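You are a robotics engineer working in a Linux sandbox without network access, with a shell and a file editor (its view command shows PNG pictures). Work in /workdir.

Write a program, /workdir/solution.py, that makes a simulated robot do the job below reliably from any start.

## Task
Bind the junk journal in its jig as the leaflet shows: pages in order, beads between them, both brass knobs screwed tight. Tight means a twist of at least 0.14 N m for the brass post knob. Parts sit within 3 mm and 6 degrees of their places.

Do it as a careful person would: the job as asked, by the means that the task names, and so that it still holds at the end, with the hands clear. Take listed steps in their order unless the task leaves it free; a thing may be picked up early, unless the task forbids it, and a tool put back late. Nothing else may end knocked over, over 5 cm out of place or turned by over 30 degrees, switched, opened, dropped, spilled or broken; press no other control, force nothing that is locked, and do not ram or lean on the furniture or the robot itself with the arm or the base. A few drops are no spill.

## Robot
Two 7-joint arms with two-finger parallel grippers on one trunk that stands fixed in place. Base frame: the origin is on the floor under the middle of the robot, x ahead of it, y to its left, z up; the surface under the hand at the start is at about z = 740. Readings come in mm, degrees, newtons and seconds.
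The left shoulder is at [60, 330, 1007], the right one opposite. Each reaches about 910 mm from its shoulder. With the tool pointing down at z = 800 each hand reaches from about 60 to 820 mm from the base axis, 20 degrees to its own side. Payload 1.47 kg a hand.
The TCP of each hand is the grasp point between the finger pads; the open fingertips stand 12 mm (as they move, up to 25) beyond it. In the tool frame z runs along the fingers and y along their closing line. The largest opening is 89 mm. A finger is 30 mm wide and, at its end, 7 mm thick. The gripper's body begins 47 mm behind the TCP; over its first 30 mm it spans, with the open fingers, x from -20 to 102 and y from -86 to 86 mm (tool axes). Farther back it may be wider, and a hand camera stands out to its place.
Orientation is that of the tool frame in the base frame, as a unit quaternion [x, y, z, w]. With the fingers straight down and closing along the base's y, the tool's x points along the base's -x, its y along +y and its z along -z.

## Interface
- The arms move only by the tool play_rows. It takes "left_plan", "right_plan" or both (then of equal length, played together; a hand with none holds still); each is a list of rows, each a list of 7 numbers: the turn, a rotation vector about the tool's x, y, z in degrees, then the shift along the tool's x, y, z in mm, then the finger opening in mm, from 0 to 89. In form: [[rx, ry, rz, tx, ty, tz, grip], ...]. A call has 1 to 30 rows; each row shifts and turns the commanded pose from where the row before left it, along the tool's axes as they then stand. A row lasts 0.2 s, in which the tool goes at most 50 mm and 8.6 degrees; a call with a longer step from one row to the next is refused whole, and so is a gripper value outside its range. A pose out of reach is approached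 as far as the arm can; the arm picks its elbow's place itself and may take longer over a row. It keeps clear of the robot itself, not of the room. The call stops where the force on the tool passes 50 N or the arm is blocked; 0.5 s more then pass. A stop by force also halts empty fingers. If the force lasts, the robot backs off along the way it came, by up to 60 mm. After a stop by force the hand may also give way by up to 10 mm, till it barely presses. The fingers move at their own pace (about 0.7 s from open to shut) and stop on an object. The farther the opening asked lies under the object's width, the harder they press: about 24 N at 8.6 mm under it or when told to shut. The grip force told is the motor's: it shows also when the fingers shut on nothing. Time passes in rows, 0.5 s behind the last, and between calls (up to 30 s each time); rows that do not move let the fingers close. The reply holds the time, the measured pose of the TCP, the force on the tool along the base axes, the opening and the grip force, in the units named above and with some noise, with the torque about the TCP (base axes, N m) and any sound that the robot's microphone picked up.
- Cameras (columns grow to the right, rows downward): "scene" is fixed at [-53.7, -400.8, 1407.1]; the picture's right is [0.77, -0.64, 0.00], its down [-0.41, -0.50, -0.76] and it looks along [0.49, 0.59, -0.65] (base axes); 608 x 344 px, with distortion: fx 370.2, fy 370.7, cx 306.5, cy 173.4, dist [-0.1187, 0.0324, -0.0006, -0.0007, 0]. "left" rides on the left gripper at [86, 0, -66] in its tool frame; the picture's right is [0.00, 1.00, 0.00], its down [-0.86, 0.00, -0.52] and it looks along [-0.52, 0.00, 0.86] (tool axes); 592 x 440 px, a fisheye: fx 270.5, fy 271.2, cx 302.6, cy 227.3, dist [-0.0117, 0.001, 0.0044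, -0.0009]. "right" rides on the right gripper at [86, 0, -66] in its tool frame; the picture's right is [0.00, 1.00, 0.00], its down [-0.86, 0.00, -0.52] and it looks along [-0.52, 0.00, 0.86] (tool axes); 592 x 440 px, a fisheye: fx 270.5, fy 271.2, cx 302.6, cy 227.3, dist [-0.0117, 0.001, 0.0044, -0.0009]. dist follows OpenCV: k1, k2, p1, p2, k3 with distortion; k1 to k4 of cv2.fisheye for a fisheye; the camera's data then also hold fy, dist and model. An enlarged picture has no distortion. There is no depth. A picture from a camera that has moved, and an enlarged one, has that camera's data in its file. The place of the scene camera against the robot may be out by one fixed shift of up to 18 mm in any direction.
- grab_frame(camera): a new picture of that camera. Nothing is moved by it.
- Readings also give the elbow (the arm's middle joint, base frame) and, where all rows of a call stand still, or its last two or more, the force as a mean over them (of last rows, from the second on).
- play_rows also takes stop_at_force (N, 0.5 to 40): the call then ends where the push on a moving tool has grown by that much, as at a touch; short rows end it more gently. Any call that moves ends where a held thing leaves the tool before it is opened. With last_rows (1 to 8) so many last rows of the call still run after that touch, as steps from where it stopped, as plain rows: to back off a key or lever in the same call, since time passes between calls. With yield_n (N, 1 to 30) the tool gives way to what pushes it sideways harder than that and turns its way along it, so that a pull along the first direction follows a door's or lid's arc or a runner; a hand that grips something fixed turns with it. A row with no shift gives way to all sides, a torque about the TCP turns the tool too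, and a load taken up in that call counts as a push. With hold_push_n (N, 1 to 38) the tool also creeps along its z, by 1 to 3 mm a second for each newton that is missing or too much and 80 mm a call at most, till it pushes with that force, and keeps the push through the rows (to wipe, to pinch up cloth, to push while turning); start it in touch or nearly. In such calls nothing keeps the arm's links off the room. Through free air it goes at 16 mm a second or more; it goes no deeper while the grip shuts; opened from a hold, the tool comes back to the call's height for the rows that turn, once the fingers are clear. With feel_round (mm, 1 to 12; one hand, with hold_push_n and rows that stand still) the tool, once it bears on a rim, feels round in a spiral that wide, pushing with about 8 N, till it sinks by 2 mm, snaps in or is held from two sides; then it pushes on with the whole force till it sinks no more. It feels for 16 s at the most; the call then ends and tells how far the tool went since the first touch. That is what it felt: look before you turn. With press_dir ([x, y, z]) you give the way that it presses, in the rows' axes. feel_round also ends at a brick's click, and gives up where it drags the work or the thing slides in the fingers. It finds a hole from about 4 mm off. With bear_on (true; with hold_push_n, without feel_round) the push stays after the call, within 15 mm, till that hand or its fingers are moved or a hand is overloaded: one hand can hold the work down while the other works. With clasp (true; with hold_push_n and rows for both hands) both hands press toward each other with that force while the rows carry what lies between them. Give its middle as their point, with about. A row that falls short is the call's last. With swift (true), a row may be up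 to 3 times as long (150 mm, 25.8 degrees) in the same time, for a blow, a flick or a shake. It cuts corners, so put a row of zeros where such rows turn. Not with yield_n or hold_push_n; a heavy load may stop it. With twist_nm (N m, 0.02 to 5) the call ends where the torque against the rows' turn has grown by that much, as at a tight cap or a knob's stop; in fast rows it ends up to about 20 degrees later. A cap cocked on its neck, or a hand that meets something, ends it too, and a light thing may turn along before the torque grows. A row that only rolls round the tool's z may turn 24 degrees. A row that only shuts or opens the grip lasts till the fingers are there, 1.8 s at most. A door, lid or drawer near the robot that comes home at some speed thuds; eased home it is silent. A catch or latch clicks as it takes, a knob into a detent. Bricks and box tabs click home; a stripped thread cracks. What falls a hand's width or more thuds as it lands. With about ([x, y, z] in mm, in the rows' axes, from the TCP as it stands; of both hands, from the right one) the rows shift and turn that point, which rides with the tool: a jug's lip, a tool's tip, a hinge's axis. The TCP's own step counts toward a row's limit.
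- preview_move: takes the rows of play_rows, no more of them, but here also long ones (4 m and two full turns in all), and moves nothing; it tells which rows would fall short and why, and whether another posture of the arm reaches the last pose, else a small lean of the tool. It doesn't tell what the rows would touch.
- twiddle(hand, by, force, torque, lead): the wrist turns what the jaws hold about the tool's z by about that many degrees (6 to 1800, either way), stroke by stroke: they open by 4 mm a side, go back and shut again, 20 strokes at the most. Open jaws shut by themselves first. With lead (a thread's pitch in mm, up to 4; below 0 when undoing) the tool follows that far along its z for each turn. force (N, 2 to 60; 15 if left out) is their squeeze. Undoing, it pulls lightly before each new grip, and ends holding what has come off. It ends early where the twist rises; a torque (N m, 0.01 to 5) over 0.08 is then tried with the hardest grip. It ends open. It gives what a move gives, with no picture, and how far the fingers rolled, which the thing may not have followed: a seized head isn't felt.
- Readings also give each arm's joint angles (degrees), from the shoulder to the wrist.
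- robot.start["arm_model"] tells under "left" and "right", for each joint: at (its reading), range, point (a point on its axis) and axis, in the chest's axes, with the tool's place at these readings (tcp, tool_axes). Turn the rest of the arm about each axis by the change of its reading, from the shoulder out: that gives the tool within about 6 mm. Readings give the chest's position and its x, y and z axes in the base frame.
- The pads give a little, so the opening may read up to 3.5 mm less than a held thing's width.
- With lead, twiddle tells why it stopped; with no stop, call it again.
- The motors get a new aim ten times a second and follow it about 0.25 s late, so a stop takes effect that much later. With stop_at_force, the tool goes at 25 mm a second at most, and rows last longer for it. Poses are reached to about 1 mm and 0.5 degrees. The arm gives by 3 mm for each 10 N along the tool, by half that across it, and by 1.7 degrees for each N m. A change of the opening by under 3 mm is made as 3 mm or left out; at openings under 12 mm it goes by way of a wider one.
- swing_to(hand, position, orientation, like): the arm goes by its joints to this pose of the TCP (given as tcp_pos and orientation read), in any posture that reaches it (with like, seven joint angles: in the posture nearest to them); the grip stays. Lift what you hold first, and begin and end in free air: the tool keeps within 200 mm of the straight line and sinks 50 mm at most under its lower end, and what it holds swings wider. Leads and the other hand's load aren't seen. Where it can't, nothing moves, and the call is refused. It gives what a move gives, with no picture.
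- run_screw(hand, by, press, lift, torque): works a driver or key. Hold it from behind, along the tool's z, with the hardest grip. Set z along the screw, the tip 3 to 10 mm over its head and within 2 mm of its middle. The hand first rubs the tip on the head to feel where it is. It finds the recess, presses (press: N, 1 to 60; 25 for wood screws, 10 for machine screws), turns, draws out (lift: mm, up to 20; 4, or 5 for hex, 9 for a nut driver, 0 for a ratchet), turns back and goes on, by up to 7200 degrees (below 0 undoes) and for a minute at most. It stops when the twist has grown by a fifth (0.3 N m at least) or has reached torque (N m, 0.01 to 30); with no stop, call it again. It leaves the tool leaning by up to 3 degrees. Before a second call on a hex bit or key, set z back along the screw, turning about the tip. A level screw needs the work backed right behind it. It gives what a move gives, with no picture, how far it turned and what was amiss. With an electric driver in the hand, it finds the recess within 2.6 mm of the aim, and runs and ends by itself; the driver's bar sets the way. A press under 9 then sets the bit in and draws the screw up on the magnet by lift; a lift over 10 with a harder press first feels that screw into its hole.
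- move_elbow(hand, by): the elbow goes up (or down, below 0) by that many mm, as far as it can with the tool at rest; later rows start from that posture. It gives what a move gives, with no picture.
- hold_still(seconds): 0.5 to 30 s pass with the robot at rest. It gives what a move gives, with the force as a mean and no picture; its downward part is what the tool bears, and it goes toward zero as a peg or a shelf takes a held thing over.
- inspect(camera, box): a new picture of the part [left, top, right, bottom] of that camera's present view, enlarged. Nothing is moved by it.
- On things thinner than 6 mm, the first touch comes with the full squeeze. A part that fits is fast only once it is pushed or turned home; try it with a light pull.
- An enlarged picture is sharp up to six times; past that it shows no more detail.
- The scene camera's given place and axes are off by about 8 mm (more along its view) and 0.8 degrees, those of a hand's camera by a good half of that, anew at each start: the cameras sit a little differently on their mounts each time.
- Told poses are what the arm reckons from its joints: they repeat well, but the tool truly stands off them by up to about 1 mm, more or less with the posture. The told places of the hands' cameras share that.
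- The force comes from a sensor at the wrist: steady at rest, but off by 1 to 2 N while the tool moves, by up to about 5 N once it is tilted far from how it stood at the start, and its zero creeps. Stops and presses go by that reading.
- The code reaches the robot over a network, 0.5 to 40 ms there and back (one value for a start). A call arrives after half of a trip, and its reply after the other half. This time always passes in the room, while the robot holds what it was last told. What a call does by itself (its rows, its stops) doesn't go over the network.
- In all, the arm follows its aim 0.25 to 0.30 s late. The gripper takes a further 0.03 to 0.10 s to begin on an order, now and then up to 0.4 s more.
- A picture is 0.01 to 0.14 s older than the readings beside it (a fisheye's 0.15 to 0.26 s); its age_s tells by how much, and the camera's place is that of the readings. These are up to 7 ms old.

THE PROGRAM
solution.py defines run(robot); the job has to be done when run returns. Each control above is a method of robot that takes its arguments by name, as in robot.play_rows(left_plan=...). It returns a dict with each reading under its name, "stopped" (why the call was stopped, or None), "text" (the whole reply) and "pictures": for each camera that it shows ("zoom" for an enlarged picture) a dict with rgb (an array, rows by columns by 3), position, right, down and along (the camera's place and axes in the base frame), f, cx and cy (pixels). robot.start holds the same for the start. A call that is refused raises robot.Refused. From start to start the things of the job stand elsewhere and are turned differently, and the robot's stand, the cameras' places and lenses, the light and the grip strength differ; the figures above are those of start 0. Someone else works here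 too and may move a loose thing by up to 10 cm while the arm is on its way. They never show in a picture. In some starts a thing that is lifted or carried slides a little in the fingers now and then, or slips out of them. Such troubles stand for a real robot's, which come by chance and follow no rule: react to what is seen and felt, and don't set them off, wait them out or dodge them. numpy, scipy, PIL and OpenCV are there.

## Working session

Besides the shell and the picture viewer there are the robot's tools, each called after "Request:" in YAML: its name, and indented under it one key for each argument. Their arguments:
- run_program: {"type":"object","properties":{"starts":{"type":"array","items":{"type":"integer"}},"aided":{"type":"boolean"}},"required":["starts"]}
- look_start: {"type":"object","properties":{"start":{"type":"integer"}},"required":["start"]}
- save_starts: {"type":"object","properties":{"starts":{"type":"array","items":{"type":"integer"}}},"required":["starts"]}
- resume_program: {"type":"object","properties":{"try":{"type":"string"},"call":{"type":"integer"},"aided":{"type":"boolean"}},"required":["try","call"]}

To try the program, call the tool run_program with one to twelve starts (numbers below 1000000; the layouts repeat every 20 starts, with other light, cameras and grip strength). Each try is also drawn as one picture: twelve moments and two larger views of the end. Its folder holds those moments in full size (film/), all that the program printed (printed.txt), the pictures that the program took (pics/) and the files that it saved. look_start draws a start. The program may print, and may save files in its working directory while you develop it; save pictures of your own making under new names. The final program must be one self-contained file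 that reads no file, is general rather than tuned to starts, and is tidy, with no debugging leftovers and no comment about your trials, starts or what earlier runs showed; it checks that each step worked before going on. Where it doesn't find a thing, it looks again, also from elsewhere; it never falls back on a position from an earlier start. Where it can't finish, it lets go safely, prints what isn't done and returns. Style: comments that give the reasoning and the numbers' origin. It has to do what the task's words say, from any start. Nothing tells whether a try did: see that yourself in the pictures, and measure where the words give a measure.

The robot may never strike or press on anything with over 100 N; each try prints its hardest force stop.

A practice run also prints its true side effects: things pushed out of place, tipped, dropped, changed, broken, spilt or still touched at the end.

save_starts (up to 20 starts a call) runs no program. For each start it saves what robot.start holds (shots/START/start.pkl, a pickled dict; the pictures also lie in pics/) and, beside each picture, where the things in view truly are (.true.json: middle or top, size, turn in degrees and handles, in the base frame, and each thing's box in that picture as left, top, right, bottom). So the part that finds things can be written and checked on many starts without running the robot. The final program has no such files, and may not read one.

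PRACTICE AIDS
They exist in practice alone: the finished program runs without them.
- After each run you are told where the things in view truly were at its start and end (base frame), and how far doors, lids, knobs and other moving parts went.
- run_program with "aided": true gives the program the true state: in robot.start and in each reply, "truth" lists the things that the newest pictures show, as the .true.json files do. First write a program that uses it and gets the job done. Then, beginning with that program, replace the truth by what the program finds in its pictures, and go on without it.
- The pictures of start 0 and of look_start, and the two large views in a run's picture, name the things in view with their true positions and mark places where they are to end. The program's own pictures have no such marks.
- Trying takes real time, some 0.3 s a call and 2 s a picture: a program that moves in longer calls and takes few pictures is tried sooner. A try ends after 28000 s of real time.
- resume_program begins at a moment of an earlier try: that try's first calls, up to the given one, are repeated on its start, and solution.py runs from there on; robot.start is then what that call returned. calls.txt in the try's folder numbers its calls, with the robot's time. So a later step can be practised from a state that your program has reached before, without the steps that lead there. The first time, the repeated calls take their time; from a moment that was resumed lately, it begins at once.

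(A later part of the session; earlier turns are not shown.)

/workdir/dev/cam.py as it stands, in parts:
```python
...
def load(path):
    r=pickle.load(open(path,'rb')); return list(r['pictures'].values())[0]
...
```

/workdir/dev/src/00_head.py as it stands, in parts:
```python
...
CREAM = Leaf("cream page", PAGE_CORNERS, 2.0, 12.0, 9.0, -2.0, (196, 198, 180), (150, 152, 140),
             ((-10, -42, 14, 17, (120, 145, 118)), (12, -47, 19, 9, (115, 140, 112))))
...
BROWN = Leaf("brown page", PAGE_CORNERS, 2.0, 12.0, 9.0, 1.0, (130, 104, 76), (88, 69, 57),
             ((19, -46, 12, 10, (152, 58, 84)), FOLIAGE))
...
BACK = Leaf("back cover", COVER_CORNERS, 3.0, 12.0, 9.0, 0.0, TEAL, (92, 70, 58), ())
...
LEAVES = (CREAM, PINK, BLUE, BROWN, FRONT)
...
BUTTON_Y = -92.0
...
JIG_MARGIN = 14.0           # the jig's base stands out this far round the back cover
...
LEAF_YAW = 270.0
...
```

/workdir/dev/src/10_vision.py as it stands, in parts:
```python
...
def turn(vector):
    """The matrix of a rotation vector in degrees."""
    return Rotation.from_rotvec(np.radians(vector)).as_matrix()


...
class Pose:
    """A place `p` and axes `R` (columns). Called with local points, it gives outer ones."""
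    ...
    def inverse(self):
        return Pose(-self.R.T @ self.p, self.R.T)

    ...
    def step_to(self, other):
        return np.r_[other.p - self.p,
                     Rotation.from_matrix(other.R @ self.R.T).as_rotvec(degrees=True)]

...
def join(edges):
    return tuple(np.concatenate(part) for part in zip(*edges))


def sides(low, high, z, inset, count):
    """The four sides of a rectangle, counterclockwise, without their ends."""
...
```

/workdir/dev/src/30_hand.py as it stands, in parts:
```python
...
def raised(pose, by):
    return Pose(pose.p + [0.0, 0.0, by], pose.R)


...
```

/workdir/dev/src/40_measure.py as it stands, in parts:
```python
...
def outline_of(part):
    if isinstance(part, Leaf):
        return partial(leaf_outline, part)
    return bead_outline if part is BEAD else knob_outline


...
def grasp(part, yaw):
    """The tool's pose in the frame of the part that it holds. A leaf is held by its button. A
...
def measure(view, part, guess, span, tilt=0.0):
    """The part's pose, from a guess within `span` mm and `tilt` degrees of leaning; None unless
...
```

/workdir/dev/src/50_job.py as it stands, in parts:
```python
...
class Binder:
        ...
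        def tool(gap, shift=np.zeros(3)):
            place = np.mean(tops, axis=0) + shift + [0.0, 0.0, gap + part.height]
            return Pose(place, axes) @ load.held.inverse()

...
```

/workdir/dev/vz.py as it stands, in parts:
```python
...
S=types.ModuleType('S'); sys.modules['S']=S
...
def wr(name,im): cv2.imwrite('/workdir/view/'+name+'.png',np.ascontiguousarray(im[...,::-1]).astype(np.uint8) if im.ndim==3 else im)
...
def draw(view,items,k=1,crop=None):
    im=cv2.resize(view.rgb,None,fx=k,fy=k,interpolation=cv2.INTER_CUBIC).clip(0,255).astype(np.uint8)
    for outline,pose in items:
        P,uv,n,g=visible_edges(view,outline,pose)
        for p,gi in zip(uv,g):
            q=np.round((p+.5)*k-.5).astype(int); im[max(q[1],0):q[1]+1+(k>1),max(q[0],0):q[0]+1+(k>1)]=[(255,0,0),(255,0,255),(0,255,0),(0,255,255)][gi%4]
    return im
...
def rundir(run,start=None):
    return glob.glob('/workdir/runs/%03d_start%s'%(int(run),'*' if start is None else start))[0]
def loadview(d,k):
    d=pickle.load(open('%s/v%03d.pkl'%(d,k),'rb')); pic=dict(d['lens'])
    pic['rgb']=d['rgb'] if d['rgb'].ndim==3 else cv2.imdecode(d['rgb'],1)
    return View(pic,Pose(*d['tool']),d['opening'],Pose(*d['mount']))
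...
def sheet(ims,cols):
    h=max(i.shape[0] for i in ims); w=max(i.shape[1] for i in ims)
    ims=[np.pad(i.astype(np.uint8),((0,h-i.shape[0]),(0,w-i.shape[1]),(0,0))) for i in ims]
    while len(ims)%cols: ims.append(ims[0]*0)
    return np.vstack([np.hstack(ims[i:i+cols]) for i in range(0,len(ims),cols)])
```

```bash
cd /workdir/dev; cat vz.py | head -60; cat t_askew.py | head -60; grep -n -B2 -A3 "no longer sits" ../runs/052_start4/log.txt | cut -c1-200 | head -60
```

```text
import pickle, cv2, numpy as np, glob, sys
np.set_printoptions(suppress=True,linewidth=200,precision=2)
import types
S=types.ModuleType('S'); sys.modules['S']=S
exec(compile(''.join(open(f).read() for f in sorted(glob.glob('/workdir/dev/src/*.py'))),'S','exec'),S.__dict__)
from S import *
A0=np.array([[0,1,0],[-.8562,0,-.5166],[-.5166,0,.8562]]).T
M0=Pose([86,0,-66.4],Rotation.from_matrix(A0).as_matrix())
def wr(name,im): cv2.imwrite('/workdir/view/'+name+'.png',np.ascontiguousarray(im[...,::-1]).astype(np.uint8) if im.ndim==3 else im)
def oldview(path,mount,opening=89):
    r=pickle.load(open(path,'rb')); return View(list(r['pictures'].values())[0],Pose(*r['pose']),opening,mount)
def draw(view,items,k=1,crop=None):
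    im=cv2.resize(view.rgb,None,fx=k,fy=k,interpolation=cv2.INTER_CUBIC).clip(0,255).astype(np.uint8)
    for outline,pose in items:
        P,uv,n,g=visible_edges(view,outline,pose)
        for p,gi in zip(uv,g):
            q=np.round((p+.5)*k-.5).astype(int); im[max(q[1],0):q[1]+1+(k>1),max(q[0],0):q[0]+1+(k>1)]=[(255,0,0),(255,0,255),(0,255,0),(0,255,255)][gi%4]
    return im
S.trace_log=lambda *a: None
def rundir(run,start=None):
    return glob.glob('/workdir/runs/%03d_start%s'%(int(run),'*' if start is None else start))[0]
def loadview(d,k):
    d=pickle.load(open('%s/v%03d.pkl'%(d,k),'rb')); pic=dict(d['lens'])
    pic['rgb']=d['rgb'] if d['rgb'].ndim==3 else cv2.imdecode(d['rgb'],1)
    return View(pic,Pose(*d['tool']),d['opening'],Pose(*d['mount']))
def runviews(d):
    return {k:loadview(d,k) for k in sorted(int(v.split('/v')[-1][:-4]) for v in glob.glob(d+'/v[0-9]*.pkl'))}
def sheet(ims,cols):
    h=max(i.shape[0] for i in ims); w=max(i.shape[1] for i in ims)
    ims=[np.pad(i.astype(np.uint8),((0,h-i.shape[0]),(0,w-i.shape[1]),(0,0))) for i in ims]
    while len(ims)%cols: ims.append(ims[0]*0)
    return np.vstack([np.hstack(ims[i:i+cols]) for i in range(0,len(ims),cols)])
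from vz import *
import json, time
def askew_outline(puck, eye):
    """about its middle, seen from any side"""
    half = math.copysign(puck.height / 2, eye[2]); bev = math.copysign(BEAD_BEVEL, half)
    wall = puck.radius - 0.05
    edges = [flanks(np.zeros(3), wall, bev - half, half - bev, eye, 8),
             ring([0, 0, half - bev/2], wall - BEAD_BEVEL/2, 40),
             facing(ring([0, 0, bev - half], wall, 40), eye, 0.1)]
    if puck is BEAD and abs(unit(eye)[2]) > 0.25: edges.append(ring([0, 0, half], BEAD_BORE, 24))
    return edges
def measure_askew(views, puck, place):
    outline = partial(askew_outline, puck)
    axes = [spin(a) @ turn([t,0,0]) for t in range(0,91,15) for a in np.linspace(0,360,2+t//5,endpoint=False)]
    out=[]
    for first, second in (views, views[::-1]):
        start = search(first, outline, [Pose(place, R) for R in axes], 14, 1.0)
        sight = unit(start.p - first.camera.p)
        start = search(second, outline, [start.moved([*d*sight,0,0,0]) for d in range(-20, 21)], 0, 1.0)
        pose = fit(views, outline, start, (3,3,3,10,10,10), (2,1.2,.7))
        out.append((np.mean([support(v, outline, pose).mean() for v in views]), pose))
    return max(out,key=lambda o:o[0]), [o[0] for o in out]
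if __name__=='__main__':
  rng=np.random.default_rng(0); ims=[]
  for d in (rundir(48,14),rundir(49,2),rundir(50,19)):
    J=json.load(open(d+'/scatter.json')); recs=J['recs']
    by={}
    for k,c,t in recs: by.setdefault(tuple(c),[]).append((k,t))
    for c,l in by.items():
        if len(l)<2: continue
        views=[loadview(d,k) for k,_ in l]
        t0=time.time(); place=np.array([*(np.array(c[:2])+rng.uniform(-4,4,2)),TRAY_Z+7])
        (s,pose),ss=measure_askew(views,BEAD,place)
        print(d[-11:],[k for k,_ in l],c,l[0][1],'->',pose.p-c,round(pose.tilt),np.array(ss),round(time.time()-t0,1))
        ims+=[cv2.resize(draw(v,[(partial(askew_outline,BEAD),pose)],1)[60:-60,60:-60],(190,190),interpolation=cv2.INTER_AREA) for v in views]
  wr('a',sheet(ims,8))
88-#177 grip cream page [525.11 292.68 747.86] [ 0.54 -0.36 -2.56] 24.00 27.80
89-#180   measure cream page [ 3.78 -0.2  -1.09 -1.27  0.55 -2.32] [0.21 0.21 0.38 0.41]
90:#180 AGAIN the cream page no longer sits square in the fingers
91-#183   measure cream page [ 3.29 -0.42  0.91  1.34  1.36 -2.13] [0.14 0.22 0.31 0.72]
92:#183 AGAIN the cream page no longer sits square in the fingers
93-#186   measure cream page [ 3.97 -0.7  -0.91 -0.81  0.21 -2.28] [0.19 0.19 0.42 0.66]
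94:#186 AGAIN the cream page no longer sits square in the fingers
95:#186 MISS the cream page the cream page no longer sits square in the fingers
96-#195   measure cream page [-0.95  3.24  1.97  1.85 -0.02 -0.42] [0.82 0.11 0.29 0.12]
97-#200   measure cream page [-0.64 -0.23 -1.61  1.03  1.87 -0.4 ] [0.67 0.1  1.   0.  ]
98-#204   measure cream page [ 0.   -0.09 -2.01  1.2  -2.03 -0.02] [0.65 0.17 0.3  0.06]
--
110-#226 grip cream page [525.01 292.2  747.66] [ 0.57 -0.16 -2.46] 24.00 22.10
111-#229   measure cream page [ 3.36 -0.12  0.52  0.31 -0.17 -1.91] [0.18 0.22 0.41 0.78]
112:#229 AGAIN the cream page no longer sits square in the fingers
113-#232   measure cream page [ 4.02 -0.18 -0.92 -1.14  0.7  -2.31] [0.21 0.22 0.38 0.59]
114:#232 AGAIN the cream page no longer sits square in the fingers
115-#235   measure cream page [ 3.68 -0.19 -0.32 -0.61  0.98 -2.18] [0.19 0.25 0.48 0.62]
116:#235 AGAIN the cream page no longer sits square in the fingers
117:#235 MISS the cream page the cream page no longer sits square in the fingers
118-#244   measure cream page [-0.81  3.03  1.12  1.64  0.4  -0.37] [0.81 0.17 0.31 0.16]
119-#249   measure cream page [-0.81 -0.53 -1.82  0.79  1.88 -0.55] [0.68 0.1  1.   0.  ]
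120-#252   measure cream page [ 0.13 -0.33 -0.75  1.68 -1.88 -0.2 ] [0.65 0.12 0.53 0.06]
--
132-#274 grip cream page [524.13 291.58 747.74] [ 0.34  0.04 -2.54] 24.00 22.40
133-#277   measure cream page [ 3.77  0.16 -0.58 -0.45  1.14 -2.22] [0.17 0.22 0.45 0.66]
134:#277 AGAIN the cream page no longer sits square in the fingers
135-#280   measure cream page [ 3.44  0.07 -0.03 -0.2   0.89 -2.08] [0.15 0.17 0.41 0.72]
136:#280 AGAIN the cream page no longer sits square in the fingers
137-#283   measure cream page [ 3.22 -0.05  0.46  0.33  0.91 -1.88] [0.21 0.21 0.47 0.75]
138:#283 AGAIN the cream page no longer sits square in the fingers
139:#283 MISS the cream page the cream page no longer sits square in the fingers
140-#292   measure cream page [-0.86  2.78  1.85  1.94  0.76 -0.29] [0.84 0.21 0.09 0.09]
141-#297   measure cream page [-0.64 -0.35 -2.48 -0.07  1.32 -0.45] [0.73 0.11 1.   0.  ]
142-#301   measure cream page [-1.32  0.51 -4.52 -0.91 -1.05  0.21] [0.62 0.18 0.75 0.16]
--
154-#323 grip cream page [523.25 291.36 747.74] [-0.08  0.14 -2.4 ] 24.00 23.10
155-#326   measure cream page [-4.98 -0.32  1.28 -0.22  1.08  3.95] [0.16 0.22 0.44 0.47]
156:#326 AGAIN the cream page no longer sits square in the fingers
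157-#329   measure cream page [-5.09 -0.23  1.44 -0.32  0.75  4.03] [0.14 0.24 0.53 0.44]
158:#329 AGAIN the cream page no longer sits square in the fingers
159-#332   measure cream page [-4.81 -0.44  1.96  0.2   1.46  3.67] [0.19 0.24 0.5  0.47]
160:#332 AGAIN the cream page no longer sits square in the fingers
161:#332 MISS the cream page the cream page no longer sits square in the fingers
162-#341   measure cream page [-0.77  3.14  2.26  2.06  0.8  -0.27] [0.83 0.22 0.23 0.12]
163-#346   measure cream page [-1.13 -0.44 -1.51  0.92  1.97 -0.33] [0.65 0.08 1.   0.03]
164-#349   measure cream page [-1.72  1.63 -6.88 -1.65  1.94  2.09] [0.42 0.18 0.71 0.97]
--
176-#371 grip cream page [521.7  291.6  748.11] [ 0.28 -0.27 -2.53] 24.00 27.40
177-#374   measure cream page [-5.47 -0.52 -3.14  0.9   0.8   3.62] [0.12 0.32 0.41 0.56]
178:#374 AGAIN the cream page no longer sits square in the fingers
179-#377   measure cream page [ 3.23  0.19  1.7   0.35  1.43 -2.05] [0.19 0.24 0.16 0.75]
180:#377 AGAIN the cream page no longer sits square in the fingers
181-#380   measure cream page [-4.18 -0.67  1.38 -0.24  0.25  3.63] [0.21 0.17 0.44 0.47]
182:#380 AGAIN the cream page no longer sits square in the fingers
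183:#380 MISS the cream page the cream page no longer sits square in the fingers
```

```bash
cd /workdir/dev; grep -h "askew" ../runs/05[12]_*/log.txt | cut -c1-160 | head -120
```

```text
#842   askew [414.06 272.69 752.  ] 0.27 [413.26 277.57 751.61] 71.61
#848   askew [306.06 195.69 752.  ] 0.52 [306.42 194.99 748.26] 87.29
#905   askew [339.32 139.64 752.  ] 0.64 [339.73 139.72 748.98] 86.40
#961   askew [427.32   8.64 752.  ] 0.59 [416.04  13.92 737.87] 61.77
#1017   askew [427.32   9.64 752.  ] 0.55 [415.12  16.03 742.39] 61.69
#1077   askew [435.32 316.64 752.  ] 0.30 [443.94 308.9  762.38] 68.38
#1083   askew [430.32  23.64 752.  ] 0.63 [430.27  33.46 755.85] 69.84
#1143   askew [338.32 139.64 752.  ] 0.63 [339.9  139.89 749.37] 86.85
#976   askew [513.45 271.17 752.  ] 0.50 [496.56 283.2  764.3 ] 72.34
#982   askew [465.45 155.17 752.  ] 0.84 [464.2  166.78 766.23] 87.11
#789   askew [345.17 129.14 752.  ] 0.79 [344.77 131.93 748.47] 88.90
#849   askew [344.17 128.14 752.  ] 0.73 [344.73 131.95 748.15] 87.30
#908   askew [345.17 129.14 752.  ] 0.44 [345.38 132.58 749.26] 77.70
#914   askew [426.17 112.14 752.  ] 0.26 [426.19 102.06 764.94] 75.73
#920   askew [402.17 112.14 752.  ] 0.23 [395.68 106.3  741.98] 73.16
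#926   askew [417.17  -6.86 752.  ] 0.50 [400.11   3.68 758.08] 44.42
#984   askew [345.17 128.14 752.  ] 0.80 [344.65 132.27 747.74] 88.39
#1046   askew [345.17 130.14 752.  ] 0.67 [344.69 131.92 747.88] 89.54
#1111   askew [344.17 130.14 752.  ] 0.81 [344.55 132.01 748.08] 88.29
#900   askew [176.19 -62.62 752.  ] 0.28 [187.18 -52.77 745.85] 74.15
#907   askew [423.19 -46.62 752.  ] 0.47 [413.81 -49.43 758.13] 40.58
#967   askew [174.19 -63.62 752.  ] 0.27 [187.55 -54.72 744.61] 73.27
#974   askew [424.19 -46.62 752.  ] 0.56 [409.14 -53.27 762.01] 58.48
#1036   askew [175.19 -62.62 752.  ] 0.30 [187.09 -78.23 746.12] 73.92
#1042   askew [425.19 -46.62 752.  ] 0.43 [414.22 -49.57 757.71] 42.20
#1048   askew [238.19  32.38 752.  ] 0.51 [230.73  34.84 752.45] 73.66
#1106   askew [174.19 -61.62 752.  ] 0.22 [190.26 -45.16 738.28] 59.28
#1113   askew [424.19 -46.62 752.  ] 0.51 [413.98 -49.39 758.22] 41.95
#1170   askew [175.19 -63.62 752.  ] 0.30 [184.05 -72.24 753.98] 74.98
#1177   askew [424.19 -47.62 752.  ] 0.50 [443.69 -68.92 736.16] 61.79
#1233   askew [175.19 -62.62 752.  ] 0.24 [180.93 -64.13 733.32] 57.77
#1239   askew [424.19 -46.62 752.  ] 0.43 [413.77 -49.35 758.35] 41.14
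#1245   askew [237.19  33.38 752.  ] 0.52 [230.46  34.77 752.82] 73.93
#857   askew [419.11   5.05 752.  ] 0.61 [408.57  -3.22 762.09] 59.95
#916   askew [420.11   4.05 752.  ] 0.53 [404.79  -9.64 753.23] 59.03
#966   askew [421.11   5.05 752.  ] 0.49 [413.99   0.74 758.52] 43.33
#1023   askew [420.11   5.05 752.  ] 0.42 [413.2    0.74 759.2 ] 42.10
#1031   askew [236.11  84.05 752.  ] 0.43 [229.38  84.44 753.11] 76.25
#1037   askew [ 235.11 -198.95  752.  ] 0.34 [ 248.53 -203.19  735.65] 76.83
#1045   askew [399.11  26.05 752.  ] 0.72 [415.65   9.57 732.52] 60.01
#1101   askew [420.11   6.05 752.  ] 0.42 [413.79   1.02 759.57] 44.41
#1108   askew [236.11  84.05 752.  ] 0.49 [229.46  84.39 753.2 ] 75.96
#1166   askew [420.11   5.05 752.  ] 0.60 [426.56   1.87 770.57] 58.48
#922   askew [504.09 126.93 752.  ] 0.39 [482.63 129.18 770.76] 57.52
#928   askew [526.09  78.93 752.  ] 0.46 [520.98  85.68 758.92] 61.10
#979   askew [502.09 123.93 752.  ] 0.39 [480.99 127.43 766.94] 60.49
#985   askew [724.09 274.93 752.  ] 0.37 [710.18 269.94 771.48] 60.65
#991   askew [526.09  78.93 752.  ] 0.46 [521.84  85.54 759.22] 61.06
#1042   askew [503.09 124.93 752.  ] 0.46 [501.12 126.61 763.97] 60.70
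#1048   askew [526.09  77.93 752.  ] 0.46 [520.43  86.6  760.27] 61.44
```

```bash
cd /workdir/dev; cat > t.py <<'EOF'
from vz import *
S.trace_log=lambda *a: print(*[np.round(x,2) if isinstance(x,np.ndarray) else x for x in a])
ims=[]
for run,st,ks,part in ((52,4,(180,229,326,374),CREAM),(52,19,(841,),None)):
    d=rundir(run,st)
    for k in ks:
        v=loadview(d,k)
        parts=[part] if part else LEAVES
        for p in parts:
            guess=v.tool@grasp(p,LEAF_YAW).inverse()
            if st==19:
                # the grasp yaw is unknown: try the choices
                pass
            pose=measure(v,p,guess,10.0,3.0)
            print(st,k,p.name,pose and np.round(guess.step_to(pose),2))
            if pose: ims.append(draw(v,[(outline_of(p),pose)],1)); break
        else: ims.append(v.rgb)
wr('a',sheet(ims,3))
EOF
python3 t.py; grep -n -A12 "^#83[0-9] grip" ../runs/052_start19/log.txt | cut -c1-180 | head -30
```

```text
  measure cream page [ 2.24 -0.24  4.46 -0.49 -0.52 -2.22] [0.21 0.25 0.41 0.38]
4 180 cream page None
  measure cream page [ 1.31 -0.27  5.73  0.97 -1.03 -1.77] [0.21 0.19 0.47 0.25]
4 229 cream page None
  measure cream page [-4.56 -0.53  4.95 -0.05  0.88  4.02] [0.2  0.22 0.41 0.28]
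4 326 cream page None
  measure cream page [-5.72 -0.09  0.67  1.36 -0.16  3.63] [0.18 0.28 0.28 0.66]
4 374 cream page None
  measure cream page [-6.49 -4.08 -1.77  1.75  1.79  4.02] [0.35 0.43 0.06 0.81]
19 841 cream page None
  measure pink page [-3.78  2.51  7.22  2.28 -1.92  3.7 ] [0.5  0.46 0.16 0.38]
19 841 pink page None
  measure blue page [ 5.69  1.05  0.03 -0.3   0.03 -3.76] [0.26 0.4  0.19 0.59]
19 841 blue page None
  measure brown page [ 5.83  1.03 -0.17 -0.37  0.29 -3.85] [0.29 0.35 0.19 0.62]
19 841 brown page None
  measure front cover [-3.06 -0.73  0.69  0.44  0.74  1.76] [0.24 0.32 0.23 0.84]
19 841 front cover None
382:#837 grip brown page [330.47 425.27 750.92] [ 0.24 -0.35 -2.97] 23.90 22.00
383-#841   measure brown page [ 6.97 -0.09 -2.92  0.36  0.81 -4.5 ] [0.22 0.44 0.12 0.69]
384-#841 AGAIN the brown page no longer sits square in the fingers
385-#846   measure brown page [ 6.28  0.66 -4.03 -0.89 -0.24 -3.96] [0.25 0.35 0.19 0.53]
386-#846 AGAIN the brown page no longer sits square in the fingers
387-#851   measure brown page [ 6.29  0.26 -3.31 -0.05  0.13 -4.03] [0.22 0.4  0.19 0.66]
388-#851 AGAIN the brown page no longer sits square in the fingers
389-#851 MISS the brown page the brown page no longer sits square in the fingers
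390-#862   measure brown page [ 1.76  1.6  -2.    0.34 -0.76  0.17] [0.76 0.19 0.12 0.31]
391-#867   measure brown page [-0.83  1.08 -1.72  3.61  1.28 -0.34] [0.48 0.42 0.39 0.47]
392-#871   measure brown page [ 1.8  -1.44  5.15  4.34 -2.84 -0.75] [0.59 0.43 0.74 0.12]
393-#874   guess brown page 0.90 [332.93 427.27 748.  ] -0.00
394-#876   measure brown page [-1.98 -1.41  2.83 -0.1  -0.08  0.94] [1. 1. 1. 1.]
```

```bash
cd /workdir/dev; cat > t.py <<'EOF'
from vz import *
ims=[]
for run,st,ks,part in ((52,4,(173,180),CREAM),(52,19,(833,841),BROWN)):
    d=rundir(run,st)
    for k in ks:
        v=loadview(d,k)
        guess=v.tool@grasp(part,LEAF_YAW).inverse()
        if k in (173,833): guess=raised(guess,-31)
        ims.append(draw(v,[(outline_of(part),guess)],1)); print(v.rgb.shape, v.tool.p, v.tool.yaw)
wr('a',sheet(ims,2))
EOF
python3 t.py; sed -n 78,89p ../runs/052_start4/log.txt | cut -c1-200
```

```text
(592, 592, 3) [528.9 202.9 808.8] -87.56848281029619
(592, 592, 3) [525.9  30.  859.6] -89.99954149254361
(592, 592, 3) [331.3 333.7 808.1] -89.35150674786475
(592, 592, 3) [426.1 180.8 859.2] -90.32416131289847
#159   measure cream page [-0.14  0.51 -0.25 -2.18  0.06  2.52] [1.   0.99 1.   1.  ]
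#159   tint [0.04 0.32 0.44 0.44 0.59]
#159   grasp -87.48 0.00
#163   posts [-0.07 -0.03  0.    0.    0.    0.05] [0.97 1.   0.91 0.29]
#166   guess cream page 0.83 [526.74 291.96 748.  ] -0.00
#168   measure cream page [-1.41  0.84 -0.16 -2.33  0.05  2.5 ] [1. 1. 1. 1.]
#168   tint [0.03 0.32 0.44 0.44 0.59]
#168   grasp -87.50 0.00
#173   measure cream page [-0.22 -0.12  0.02  0.29  0.01  0.01] [1.   0.99 1.   1.  ]
#173   tint [0.03 0.32 0.44 0.44 0.59]
#177 grip cream page [525.11 292.68 747.86] [ 0.54 -0.36 -2.56] 24.00 27.80
#180   measure cream page [ 3.78 -0.2  -1.09 -1.27  0.55 -2.32] [0.21 0.21 0.38 0.41]
```

View /workdir/view/a.png

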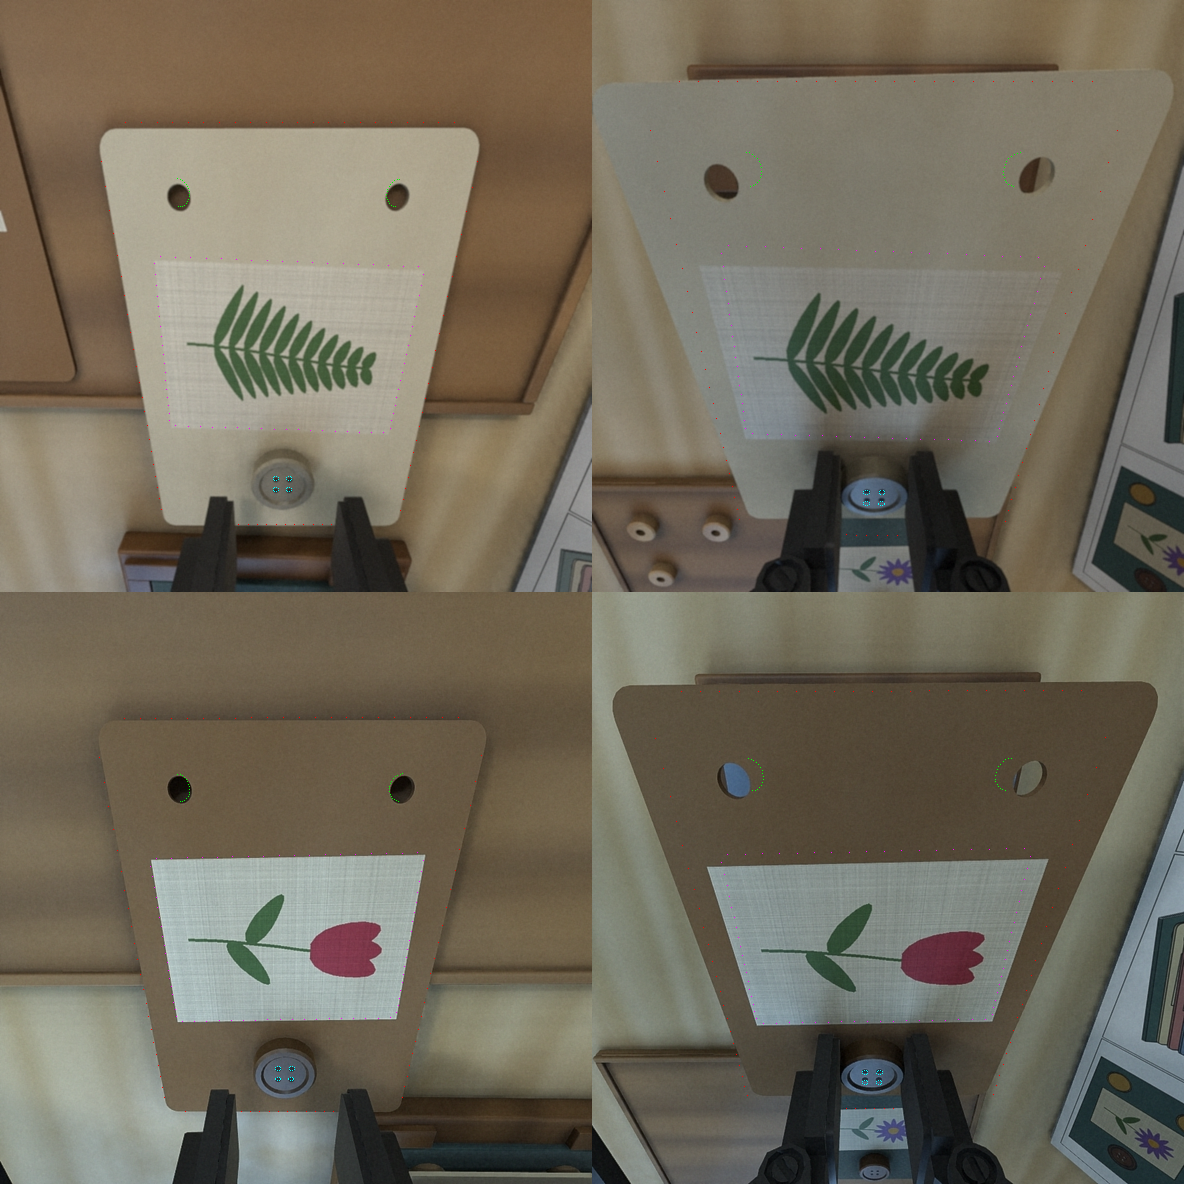

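```bash
cd /workdir/dev; cat > t.py <<'EOF'
from vz import *
S.trace_log=lambda *a: print(*[np.round(x,2) if isinstance(x,np.ndarray) else x for x in a])
ims=[]
for run,st,ks,part in ((52,4,(180,229,326),CREAM),(52,19,(841,),BROWN)):
    d=rundir(run,st)
    for k in ks:
        v=loadview(d,k)
        guess=v.tool@grasp(part,LEAF_YAW).inverse()
        for pitch in (-6,4,8,12):
            b=Pose([0,BUTTON_Y,5])
            g=guess@b@Pose([0,0,0],turn([pitch,0,0]))@b.inverse()
            pose=measure(v,part,g,4.0,3.0)
            print(st,k,pitch,pose and (np.round(guess.step_to(pose),2),pose.tilt))
EOF
python3 t.py; grep -h "grip .* page\|grip front" ../runs/047_*/log.txt | sed 's/.*\] \[//' | awk '{print $3}' | tr -d ']' | sort -n | tr '\n' ' '
```

```text
  measure cream page [ 6.59  1.52  1.75 -0.46 -0.11 -4.27] [0.13 0.12 0.47 0.47]
4 180 -6 None
  measure cream page [-3.08 -1.56  3.49  1.35 -0.71  2.  ] [0.17 0.22 0.57 0.84]
4 180 4 None
  measure cream page [-1.73 -1.64  2.32  0.87 -1.83  1.05] [0.38 0.36 0.94 0.75]
4 180 8 None
  measure cream page [-1.54 -0.92 -3.97 -0.72 -0.18  1.05] [1.   0.94 1.   1.  ]
  tint [0.03 0.33 0.45 0.45 0.59]
4 180 12 (array([-1.44, -1.94, 15.27, 11.28, -0.07,  1.  ]), 11.43705122937615)
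  measure cream page [ 5.98  1.61  2.14 -0.08 -0.69 -3.84] [0.2  0.12 0.44 0.5 ]
4 229 -6 None
  measure cream page [-4.97 -0.76 -1.3   0.69  0.58  3.13] [0.12 0.38 0.28 0.78]
4 229 4 None
  measure cream page [-1.93 -1.52  2.12  0.77 -1.27  1.25] [0.49 0.38 0.94 0.78]
4 229 8 None
  measure cream page [-1.82 -0.84 -4.17 -0.78 -0.49  1.19] [0.98 0.99 1.   1.  ]
  tint [0.02 0.32 0.45 0.43 0.59]
4 229 12 (array([-1.83, -1.87, 15.06, 11.22, -0.39,  1.23]), 11.387463857738375)
  measure cream page [-3.18  3.3   3.43  0.06  1.05  1.74] [0.41 0.22 0.   0.56]
4 326 -6 None
  measure cream page [-4.69 -0.87 -0.84  0.91  0.34  3.05] [0.14 0.33 0.31 0.91]
4 326 4 None
  measure cream page [-2.19 -1.47  1.41  2.68 -0.96  1.42] [0.99 0.97 1.   1.  ]
  tint [0.02 0.34 0.45 0.44 0.59]
4 326 8 (array([-2.19, -1.71, 14.27, 10.68, -0.86,  1.49]), 10.870719534586023)
  measure cream page [-2.19 -0.68 -4.96 -1.32 -1.01  1.39] [0.99 0.97 1.   1.  ]
  tint [0.02 0.34 0.45 0.44 0.59]
4 326 12 (array([-2.19, -1.71, 14.27, 10.68, -0.86,  1.49]), 10.873244433950767)
  measure brown page [-3.92 -4.04 -0.45  1.68 -0.2   0.11] [0.07 0.74 0.06 0.28]
19 841 -6 None
  measure brown page [-0.16 -0.99  5.19  4.39  0.03  0.15] [0.97 1.   0.81 1.  ]
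  tint [0.37 0.38 0.67 0.08 0.69]
19 841 4 (array([-0.16, -0.89, 11.62,  8.39,  0.01,  0.14]), 8.552511492130591)
  measure brown page [-0.15 -0.65 -1.23  0.39  0.05  0.15] [0.97 1.   0.84 1.  ]
  tint [0.37 0.38 0.67 0.08 0.69]
19 841 8 (array([-0.15, -0.89, 11.62,  8.39,  0.02,  0.14]), 8.554107749647322)
  measure brown page [-3.07  0.13 -2.33 -0.54 -0.07  1.92] [0.34 0.43 0.23 1.  ]
19 841 12 None
-1.01 -0.99 -0.88 -0.87 -0.87 -0.77 -0.75 -0.75 -0.68 -0.63 -0.63 -0.63 -0.6 -0.56 -0.55 -0.54 -0.52 -0.49 -0.46 -0.46 -0.45 -0.42 -0.4 -0.39 -0.39 -0.37 -0.37 -0.33 -0.31 -0.31 -0.28 -0.27 -0.26 -0.26 -0.25 -0.25 -0.25 -0.24 -0.24 -0.23 -0.22 -0.19 -0.19 -0.18 -0.18 -0.16 -0.16 -0.14 -0.13 -0.12 -0.12 -0.1 -0.06 -0.01 0. 0.1 0.1 0.37 
```

```bash
cd /workdir/dev; grep -n -A4 "askew \[345\|askew \[344" ../runs/052_start12/log.txt | cut -c1-170 | head -24; grep -n -B1 -A4 "askew \[339\|askew \[338" ../runs/052_start0/log.txt | cut -c1-170 | head -20; ls ../runs/052_start12/s*.pkl | tail -2;  ls ../runs/052_start0/s*.pkl | tail -2; grep -n -B6 -A1 "met something" ../runs/052_start19/log.txt | cut -c1-200
```

```text
360:#789   askew [345.17 129.14 752.  ] 0.79 [344.77 131.93 748.47] 88.90
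361-#789   grasp -172.71 0.16
362-#794 MISS bead 2 under the front cover the fingers met something beside the bead
363-#799   measure bead [ 1.31  0.01 -7.73  0.    0.    0.  ] [0.8 0.  0.  0. ]
364-#802   measure bead [ 0.7   1.16 -5.46  0.    0.    0.  ] [0.75 0.   0.   0.  ]
--
379:#849   askew [344.17 128.14 752.  ] 0.73 [344.73 131.95 748.15] 87.30
380-#849   grasp -173.43 0.15
381-#854 MISS bead 2 under the front cover the fingers met something beside the bead
382-#861   measure bead [ 1.18 -0.35 -7.54  0.    0.    0.  ] [0.8 0.  0.  0. ]
383-#864   measure bead [ 0.77  1.14 -5.25  0.    0.    0.  ] [0.8 0.  0.  0. ]
--
398:#908   askew [345.17 129.14 752.  ] 0.44 [345.38 132.58 749.26] 77.70
399-#914   askew [426.17 112.14 752.  ] 0.26 [426.19 102.06 764.94] 75.73
400-#920   askew [402.17 112.14 752.  ] 0.23 [395.68 106.3  741.98] 73.16
401-#926   askew [417.17  -6.86 752.  ] 0.50 [400.11   3.68 758.08] 44.42
402-#926   grasp -140.64 0.44
--
419:#984   askew [345.17 128.14 752.  ] 0.80 [344.65 132.27 747.74] 88.39
420-#984   grasp 7.50 0.13
421-#988 MISS bead 2 under the front cover the fingers met something beside the bead
422-#993   measure bead [ 0.28  0.   -7.39  0.    0.    0.  ] [0.88 0.   0.   0.  ]
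423-#996   measure bead [ 0.59 -1.61 -4.35  0.    0.    0.  ] [0.8 0.  0.  0. ]
--
405-#893   guess bead []
406:#905   askew [339.32 139.64 752.  ] 0.64 [339.73 139.72 748.98] 86.40
407-#905   grasp 87.34 0.34
408-#909 MISS bead 2 under the front cover the fingers met something beside the bead
409-#914   measure bead [ 0.74 -1.58 -3.97  0.    0.    0.  ] [0.82 0.17 0.08 0.17]
410-#917   measure bead [ 2.86 -0.18 -1.8   0.    0.    0.  ] [0.9  0.15 0.08 0.17]
--
479-#1133   guess bead []
480:#1143   askew [338.32 139.64 752.  ] 0.63 [339.9  139.89 749.37] 86.85
481-#1143   grasp 88.81 0.38
482-#1147 MISS bead 2 under the front cover the fingers met something beside the bead
../runs/052_start12/s686.pkl
../runs/052_start12/s742.pkl
../runs/052_start0/s745.pkl
../runs/052_start0/s808.pkl
49-#95   measure bead [-0.15  0.38  0.66  0.    0.    0.  ] [0.78 0.97 1.   1.  ]
50-#95 DONE bead 1 under the cream page 169.80 [19.4, -10.9, -12.4, 145.7, -3.3, 44.7, -150.6] 
51-#97   guess bead [(False, True, 299, 24, 755), (False, True, 321, 8, 755), (False, True, 251, 63, 755), (False, True, 268, 8, 755)]
52-#99   measure bead [0.71 0.18 0.49 0.   0.   0.  ] [1.   0.97 0.92 0.89]
53-#99   grasp -10.00 0.07
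54-#103   measure bead [-0.01 -0.48 -0.38  0.    0.    0.  ] [1.   0.98 0.77 1.  ]
55:#105 MISS bead 2 under the cream page the fingers met something beside the bead
56-#110   measure bead [-1.54 -1.   -1.18  0.    0.    0.  ] [0.57 0.33 0.2  0.22]
--
58-#116   measure bead [ 1.16  1.41 -1.56  0.    0.    0.  ] [0.47 0.26 0.28 0.26]
59-#119   posts [ 0.5  -0.01  0.    0.    0.    0.01] [1.   1.   0.94 1.  ]
60-#122   guess bead [(False, True, 299, 23, 755), (False, True, 320, 7, 755), (False, True, 269, 7, 755), (False, True, 250, 63, 755)]
61-#124   measure bead [0.81 0.71 0.46 0.   0.   0.  ] [1.   1.   0.92 0.84]
62-#124   grasp -10.00 0.07
63-#128   measure bead [ 0.06 -0.13 -0.22  0.    0.    0.  ] [1.   0.98 0.88 1.  ]
64:#130 MISS bead 2 under the cream page the fingers met something beside the bead
65-#135   measure bead [-0.78 -0.06 -4.21  0.    0.    0.  ] [0.65 0.3  0.44 0.11]
```

```bash
cd /workdir/dev; sed -n 104,106p ../runs/052_start19/poses.txt | cut -c1-220; sed -n 129,131p ../runs/052_start19/poses.txt | cut -c1-220; sed -n 66,80p ../runs/052_start19/log.txt | cut -c1-170; cat > t.py <<'EOF'
from vz import *
ims=[]
d=rundir(52,19)
for k in (99,103,128): ims.append(cv2.resize(loadview(d,k).rgb,(400,400),interpolation=cv2.INTER_AREA))
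for st,s,ks,c in ((12,742,(786,789),(344.77,131.93,748.47)),(0,808,(902,905),(339.73,139.72,748.98))):
    d=rundir(52,st)
    D=pickle.load(open(d+'/s%03d.pkl'%s,'rb')); jig=Pose(*D['jig'])
    print(st,jig.p,jig.yaw,jig.inverse()(c))
    have=sorted(int(v.split('/v')[-1][:-4]) for v in glob.glob(d+'/v[0-9]*.pkl'))
    ks=[k for k in have if k<=ks[1]][-2:]
    for k in ks:
        v=loadview(d,k)
        (x0,y0),(x1,y1)=BACK.corners; m=JIG_MARGIN
        ims.append(cv2.resize(draw(v,[(lambda eye:[join(sides((x0-m,y0-m),(x1+m,y1+m),-4.5,0,200))],jig)],1),(400,400),interpolation=cv2.INTER_AREA))
wr('a',sheet(ims,4))
EOF
python3 t.py
```

```text
104 play_rows left 181.3 [300.5  24.7 798.4] -10.0 26.7 [40.5, 3.1, 11.2, 145.5, -1.3, 31.5, -137.2] [0.1, 0.4, 0.3] [-0.04, 0.01, 0.0]
105 play_rows left 183.5 [300.5  24.1 780.1] -10.0 27.3 [40.4, 6.3, 11.1, 145.8, -2.7, 28.0, -136.1] [0.0, 0.2, 1.2] [-0.04, -0.02, 0.0]
106 play_rows right 184.7 [ 310.  -363.4 1096.7] -35.4 88.7 [36.8, -50.8, -25.0, 130.6, -19.0, 97.1, -126.6] [0.4, 0.3, 0.2] [-0.05, 0.06, -0.01]
129 play_rows left 222.9 [300.8  24.1 798.8] -10.0 26.7 [52.0, 3.1, -0.2, 145.2, 0.3, 31.8, -138.5] [0.0, 0.2, 0.5] [0.0, 0.0, 0.0]
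130 play_rows left 225.4 [301.1  23.5 780.2] -10.0 27.3 [51.7, 6.3, 0.0, 145.5, 0.3, 28.3, -138.5] [0.0, 0.2, 0.9] [-0.03, -0.01, 0.0]
131 play_rows right 226.5 [ 310.1 -363.4 1096.7] -35.4 88.7 [36.8, -50.8, -24.9, 130.6, -19.0, 97.1, -126.6] [0.4, 0.3, 0.2] [-0.05, 0.05, -0.01]
#138   measure bead [-0.69 -0.68 -5.23  0.    0.    0.  ] [0.53 0.28 0.4  0.11]
#141   measure bead [0.65 2.44 0.74 0.   0.   0.  ] [0.5  0.25 0.36 0.11]
#144   posts [-0.21 -0.29  0.    0.    0.   -0.02] [1.   1.   0.91 1.  ]
#147   guess bead [(False, True, 300, 23, 755), (False, True, 321, 8, 755), (False, True, 269, 7, 755), (False, True, 251, 63, 755)]
#149   measure bead [0.4  0.77 0.79 0.   0.   0.  ] [1.   1.   0.88 0.89]
#149   grasp -10.00 0.07
#153   measure bead [-0.48  0.1  -0.43  0.    0.    0.  ] [1.   0.98 0.85 1.  ]
#157 grip bead [300.36  24.21 755.36] [-0.36 -0.41 -0.06] 17.70 19.30
#159 DROPPED bead 10 25 [364.58 119.54 846.96]
#159 AGAIN the bead slipped out of the fingers
#159 MISS bead 2 under the cream page the bead slipped out of the fingers
#165   measure bead [-2.16 -0.67 -0.49  0.    0.    0.  ] [0.57 0.2  0.2  0.11]
#170   measure bead [-0.4  -2.27  0.12  0.    0.    0.  ] [0.62 0.13 0.28 0.22]
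#174   measure bead [ 0.61  1.72 -1.48  0.    0.    0.  ] [0.62 0.3  0.12 0.17]
#177   posts [ 0.26  0.09  0.    0.    0.   -0.07] [1.   1.   0.88 1.  ]
12 [424.92 272.17 758.  ] -0.14119889538181524 [ -79.8  -140.44   -9.53]
0 [425.   271.97 758.  ] -0.22207870543799438 [ -84.76 -132.58   -9.02]
```

View /workdir/view/a.png

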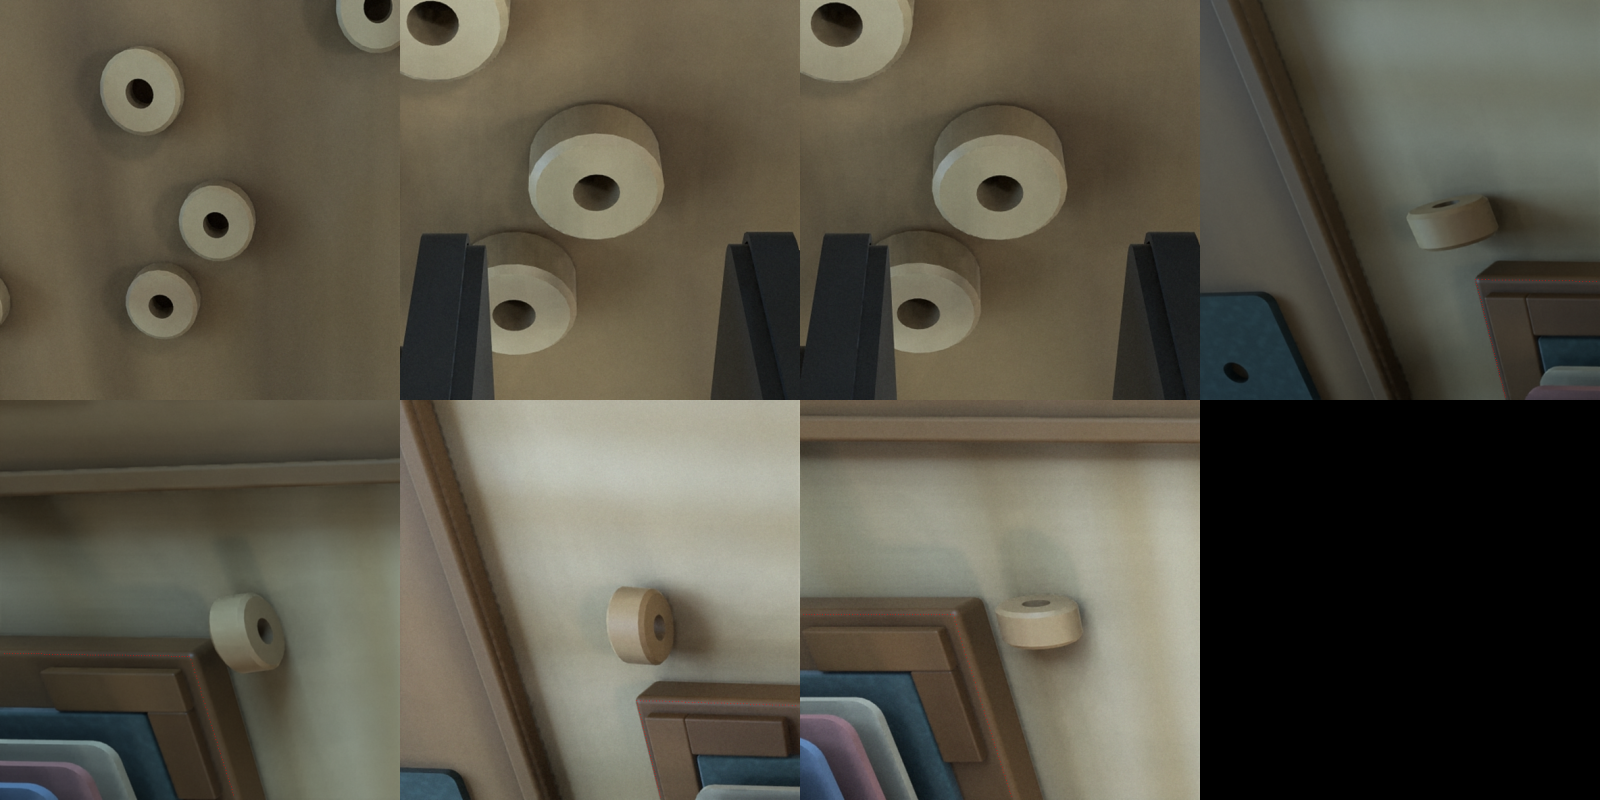

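```bash
cd /workdir/dev; for n in 793 794 854 988; do sed -n ${n}p ../runs/052_start12/poses.txt | cut -c1-220; done; sed -n 909p ../runs/052_start0/poses.txt | cut -c1-220; grep -c "met something" ../runs/04[67]_*/log.txt; grep -h " grasp " ../runs/04[67]_*/log.txt | awk '{print $NF}' | sort -n | uniq -c | tail -20
```

```text
793 play_rows left 1351.3 [344.8 132.4 796.1] -172.9 27.2 [14.8, -4.0, 20.5, 154.3, 2.5, 29.1, 40.2] [-0.1, -0.6, 0.0] [0.06, -0.04, 0.02]
794 play_rows left 1353.4 [345.1 131.9 778.8] -172.4 27.2 [14.4, 0.0, 20.5, 154.1, -0.5, 26.0, 42.9] [-0.3, -0.5, -0.1] [0.04, -0.07, 0.02]
854 play_rows left 1456.7 [344.7 132.  778.6] -173.5 27.2 [2.0, -0.1, 32.9, 154.3, 0.1, 25.8, 41.3] [-0.1, -0.4, 0.4] [0.03, -0.03, 0.02]
988 play_rows left 1694.5 [344.2 132.6 779. ] 7.7 27.2 [34.0, -0.1, 0.9, 154.3, -0.6, 26.0, -137.0] [-0.4, -0.2, 0.8] [0.0, -0.08, 0.02]
909 play_rows left 1544.6 [339.7 130.  779.1] 87.1 26.8 [31.8, -0.6, 3.9, 154.8, -0.4, 26.0, -56.9] [0.2, -1.3, 0.7] [0.2, 0.02, 0.0]
../runs/046_start8/log.txt:0
../runs/047_start0/log.txt:0
../runs/047_start10/log.txt:0
../runs/047_start11/log.txt:0
../runs/047_start12/log.txt:0
../runs/047_start13/log.txt:0
../runs/047_start14/log.txt:0
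../runs/047_start15/log.txt:0
../runs/047_start16/log.txt:0
../runs/047_start17/log.txt:0
../runs/047_start18/log.txt:0
../runs/047_start6/log.txt:0
../runs/047_start9/log.txt:0
    128 0.00
     33 0.01
     20 0.02
     15 0.03
     12 0.04
      5 0.05
      4 0.06
      1 0.07
      3 0.08
      1 0.09
      1 0.12
      1 0.13
      1 0.26
```

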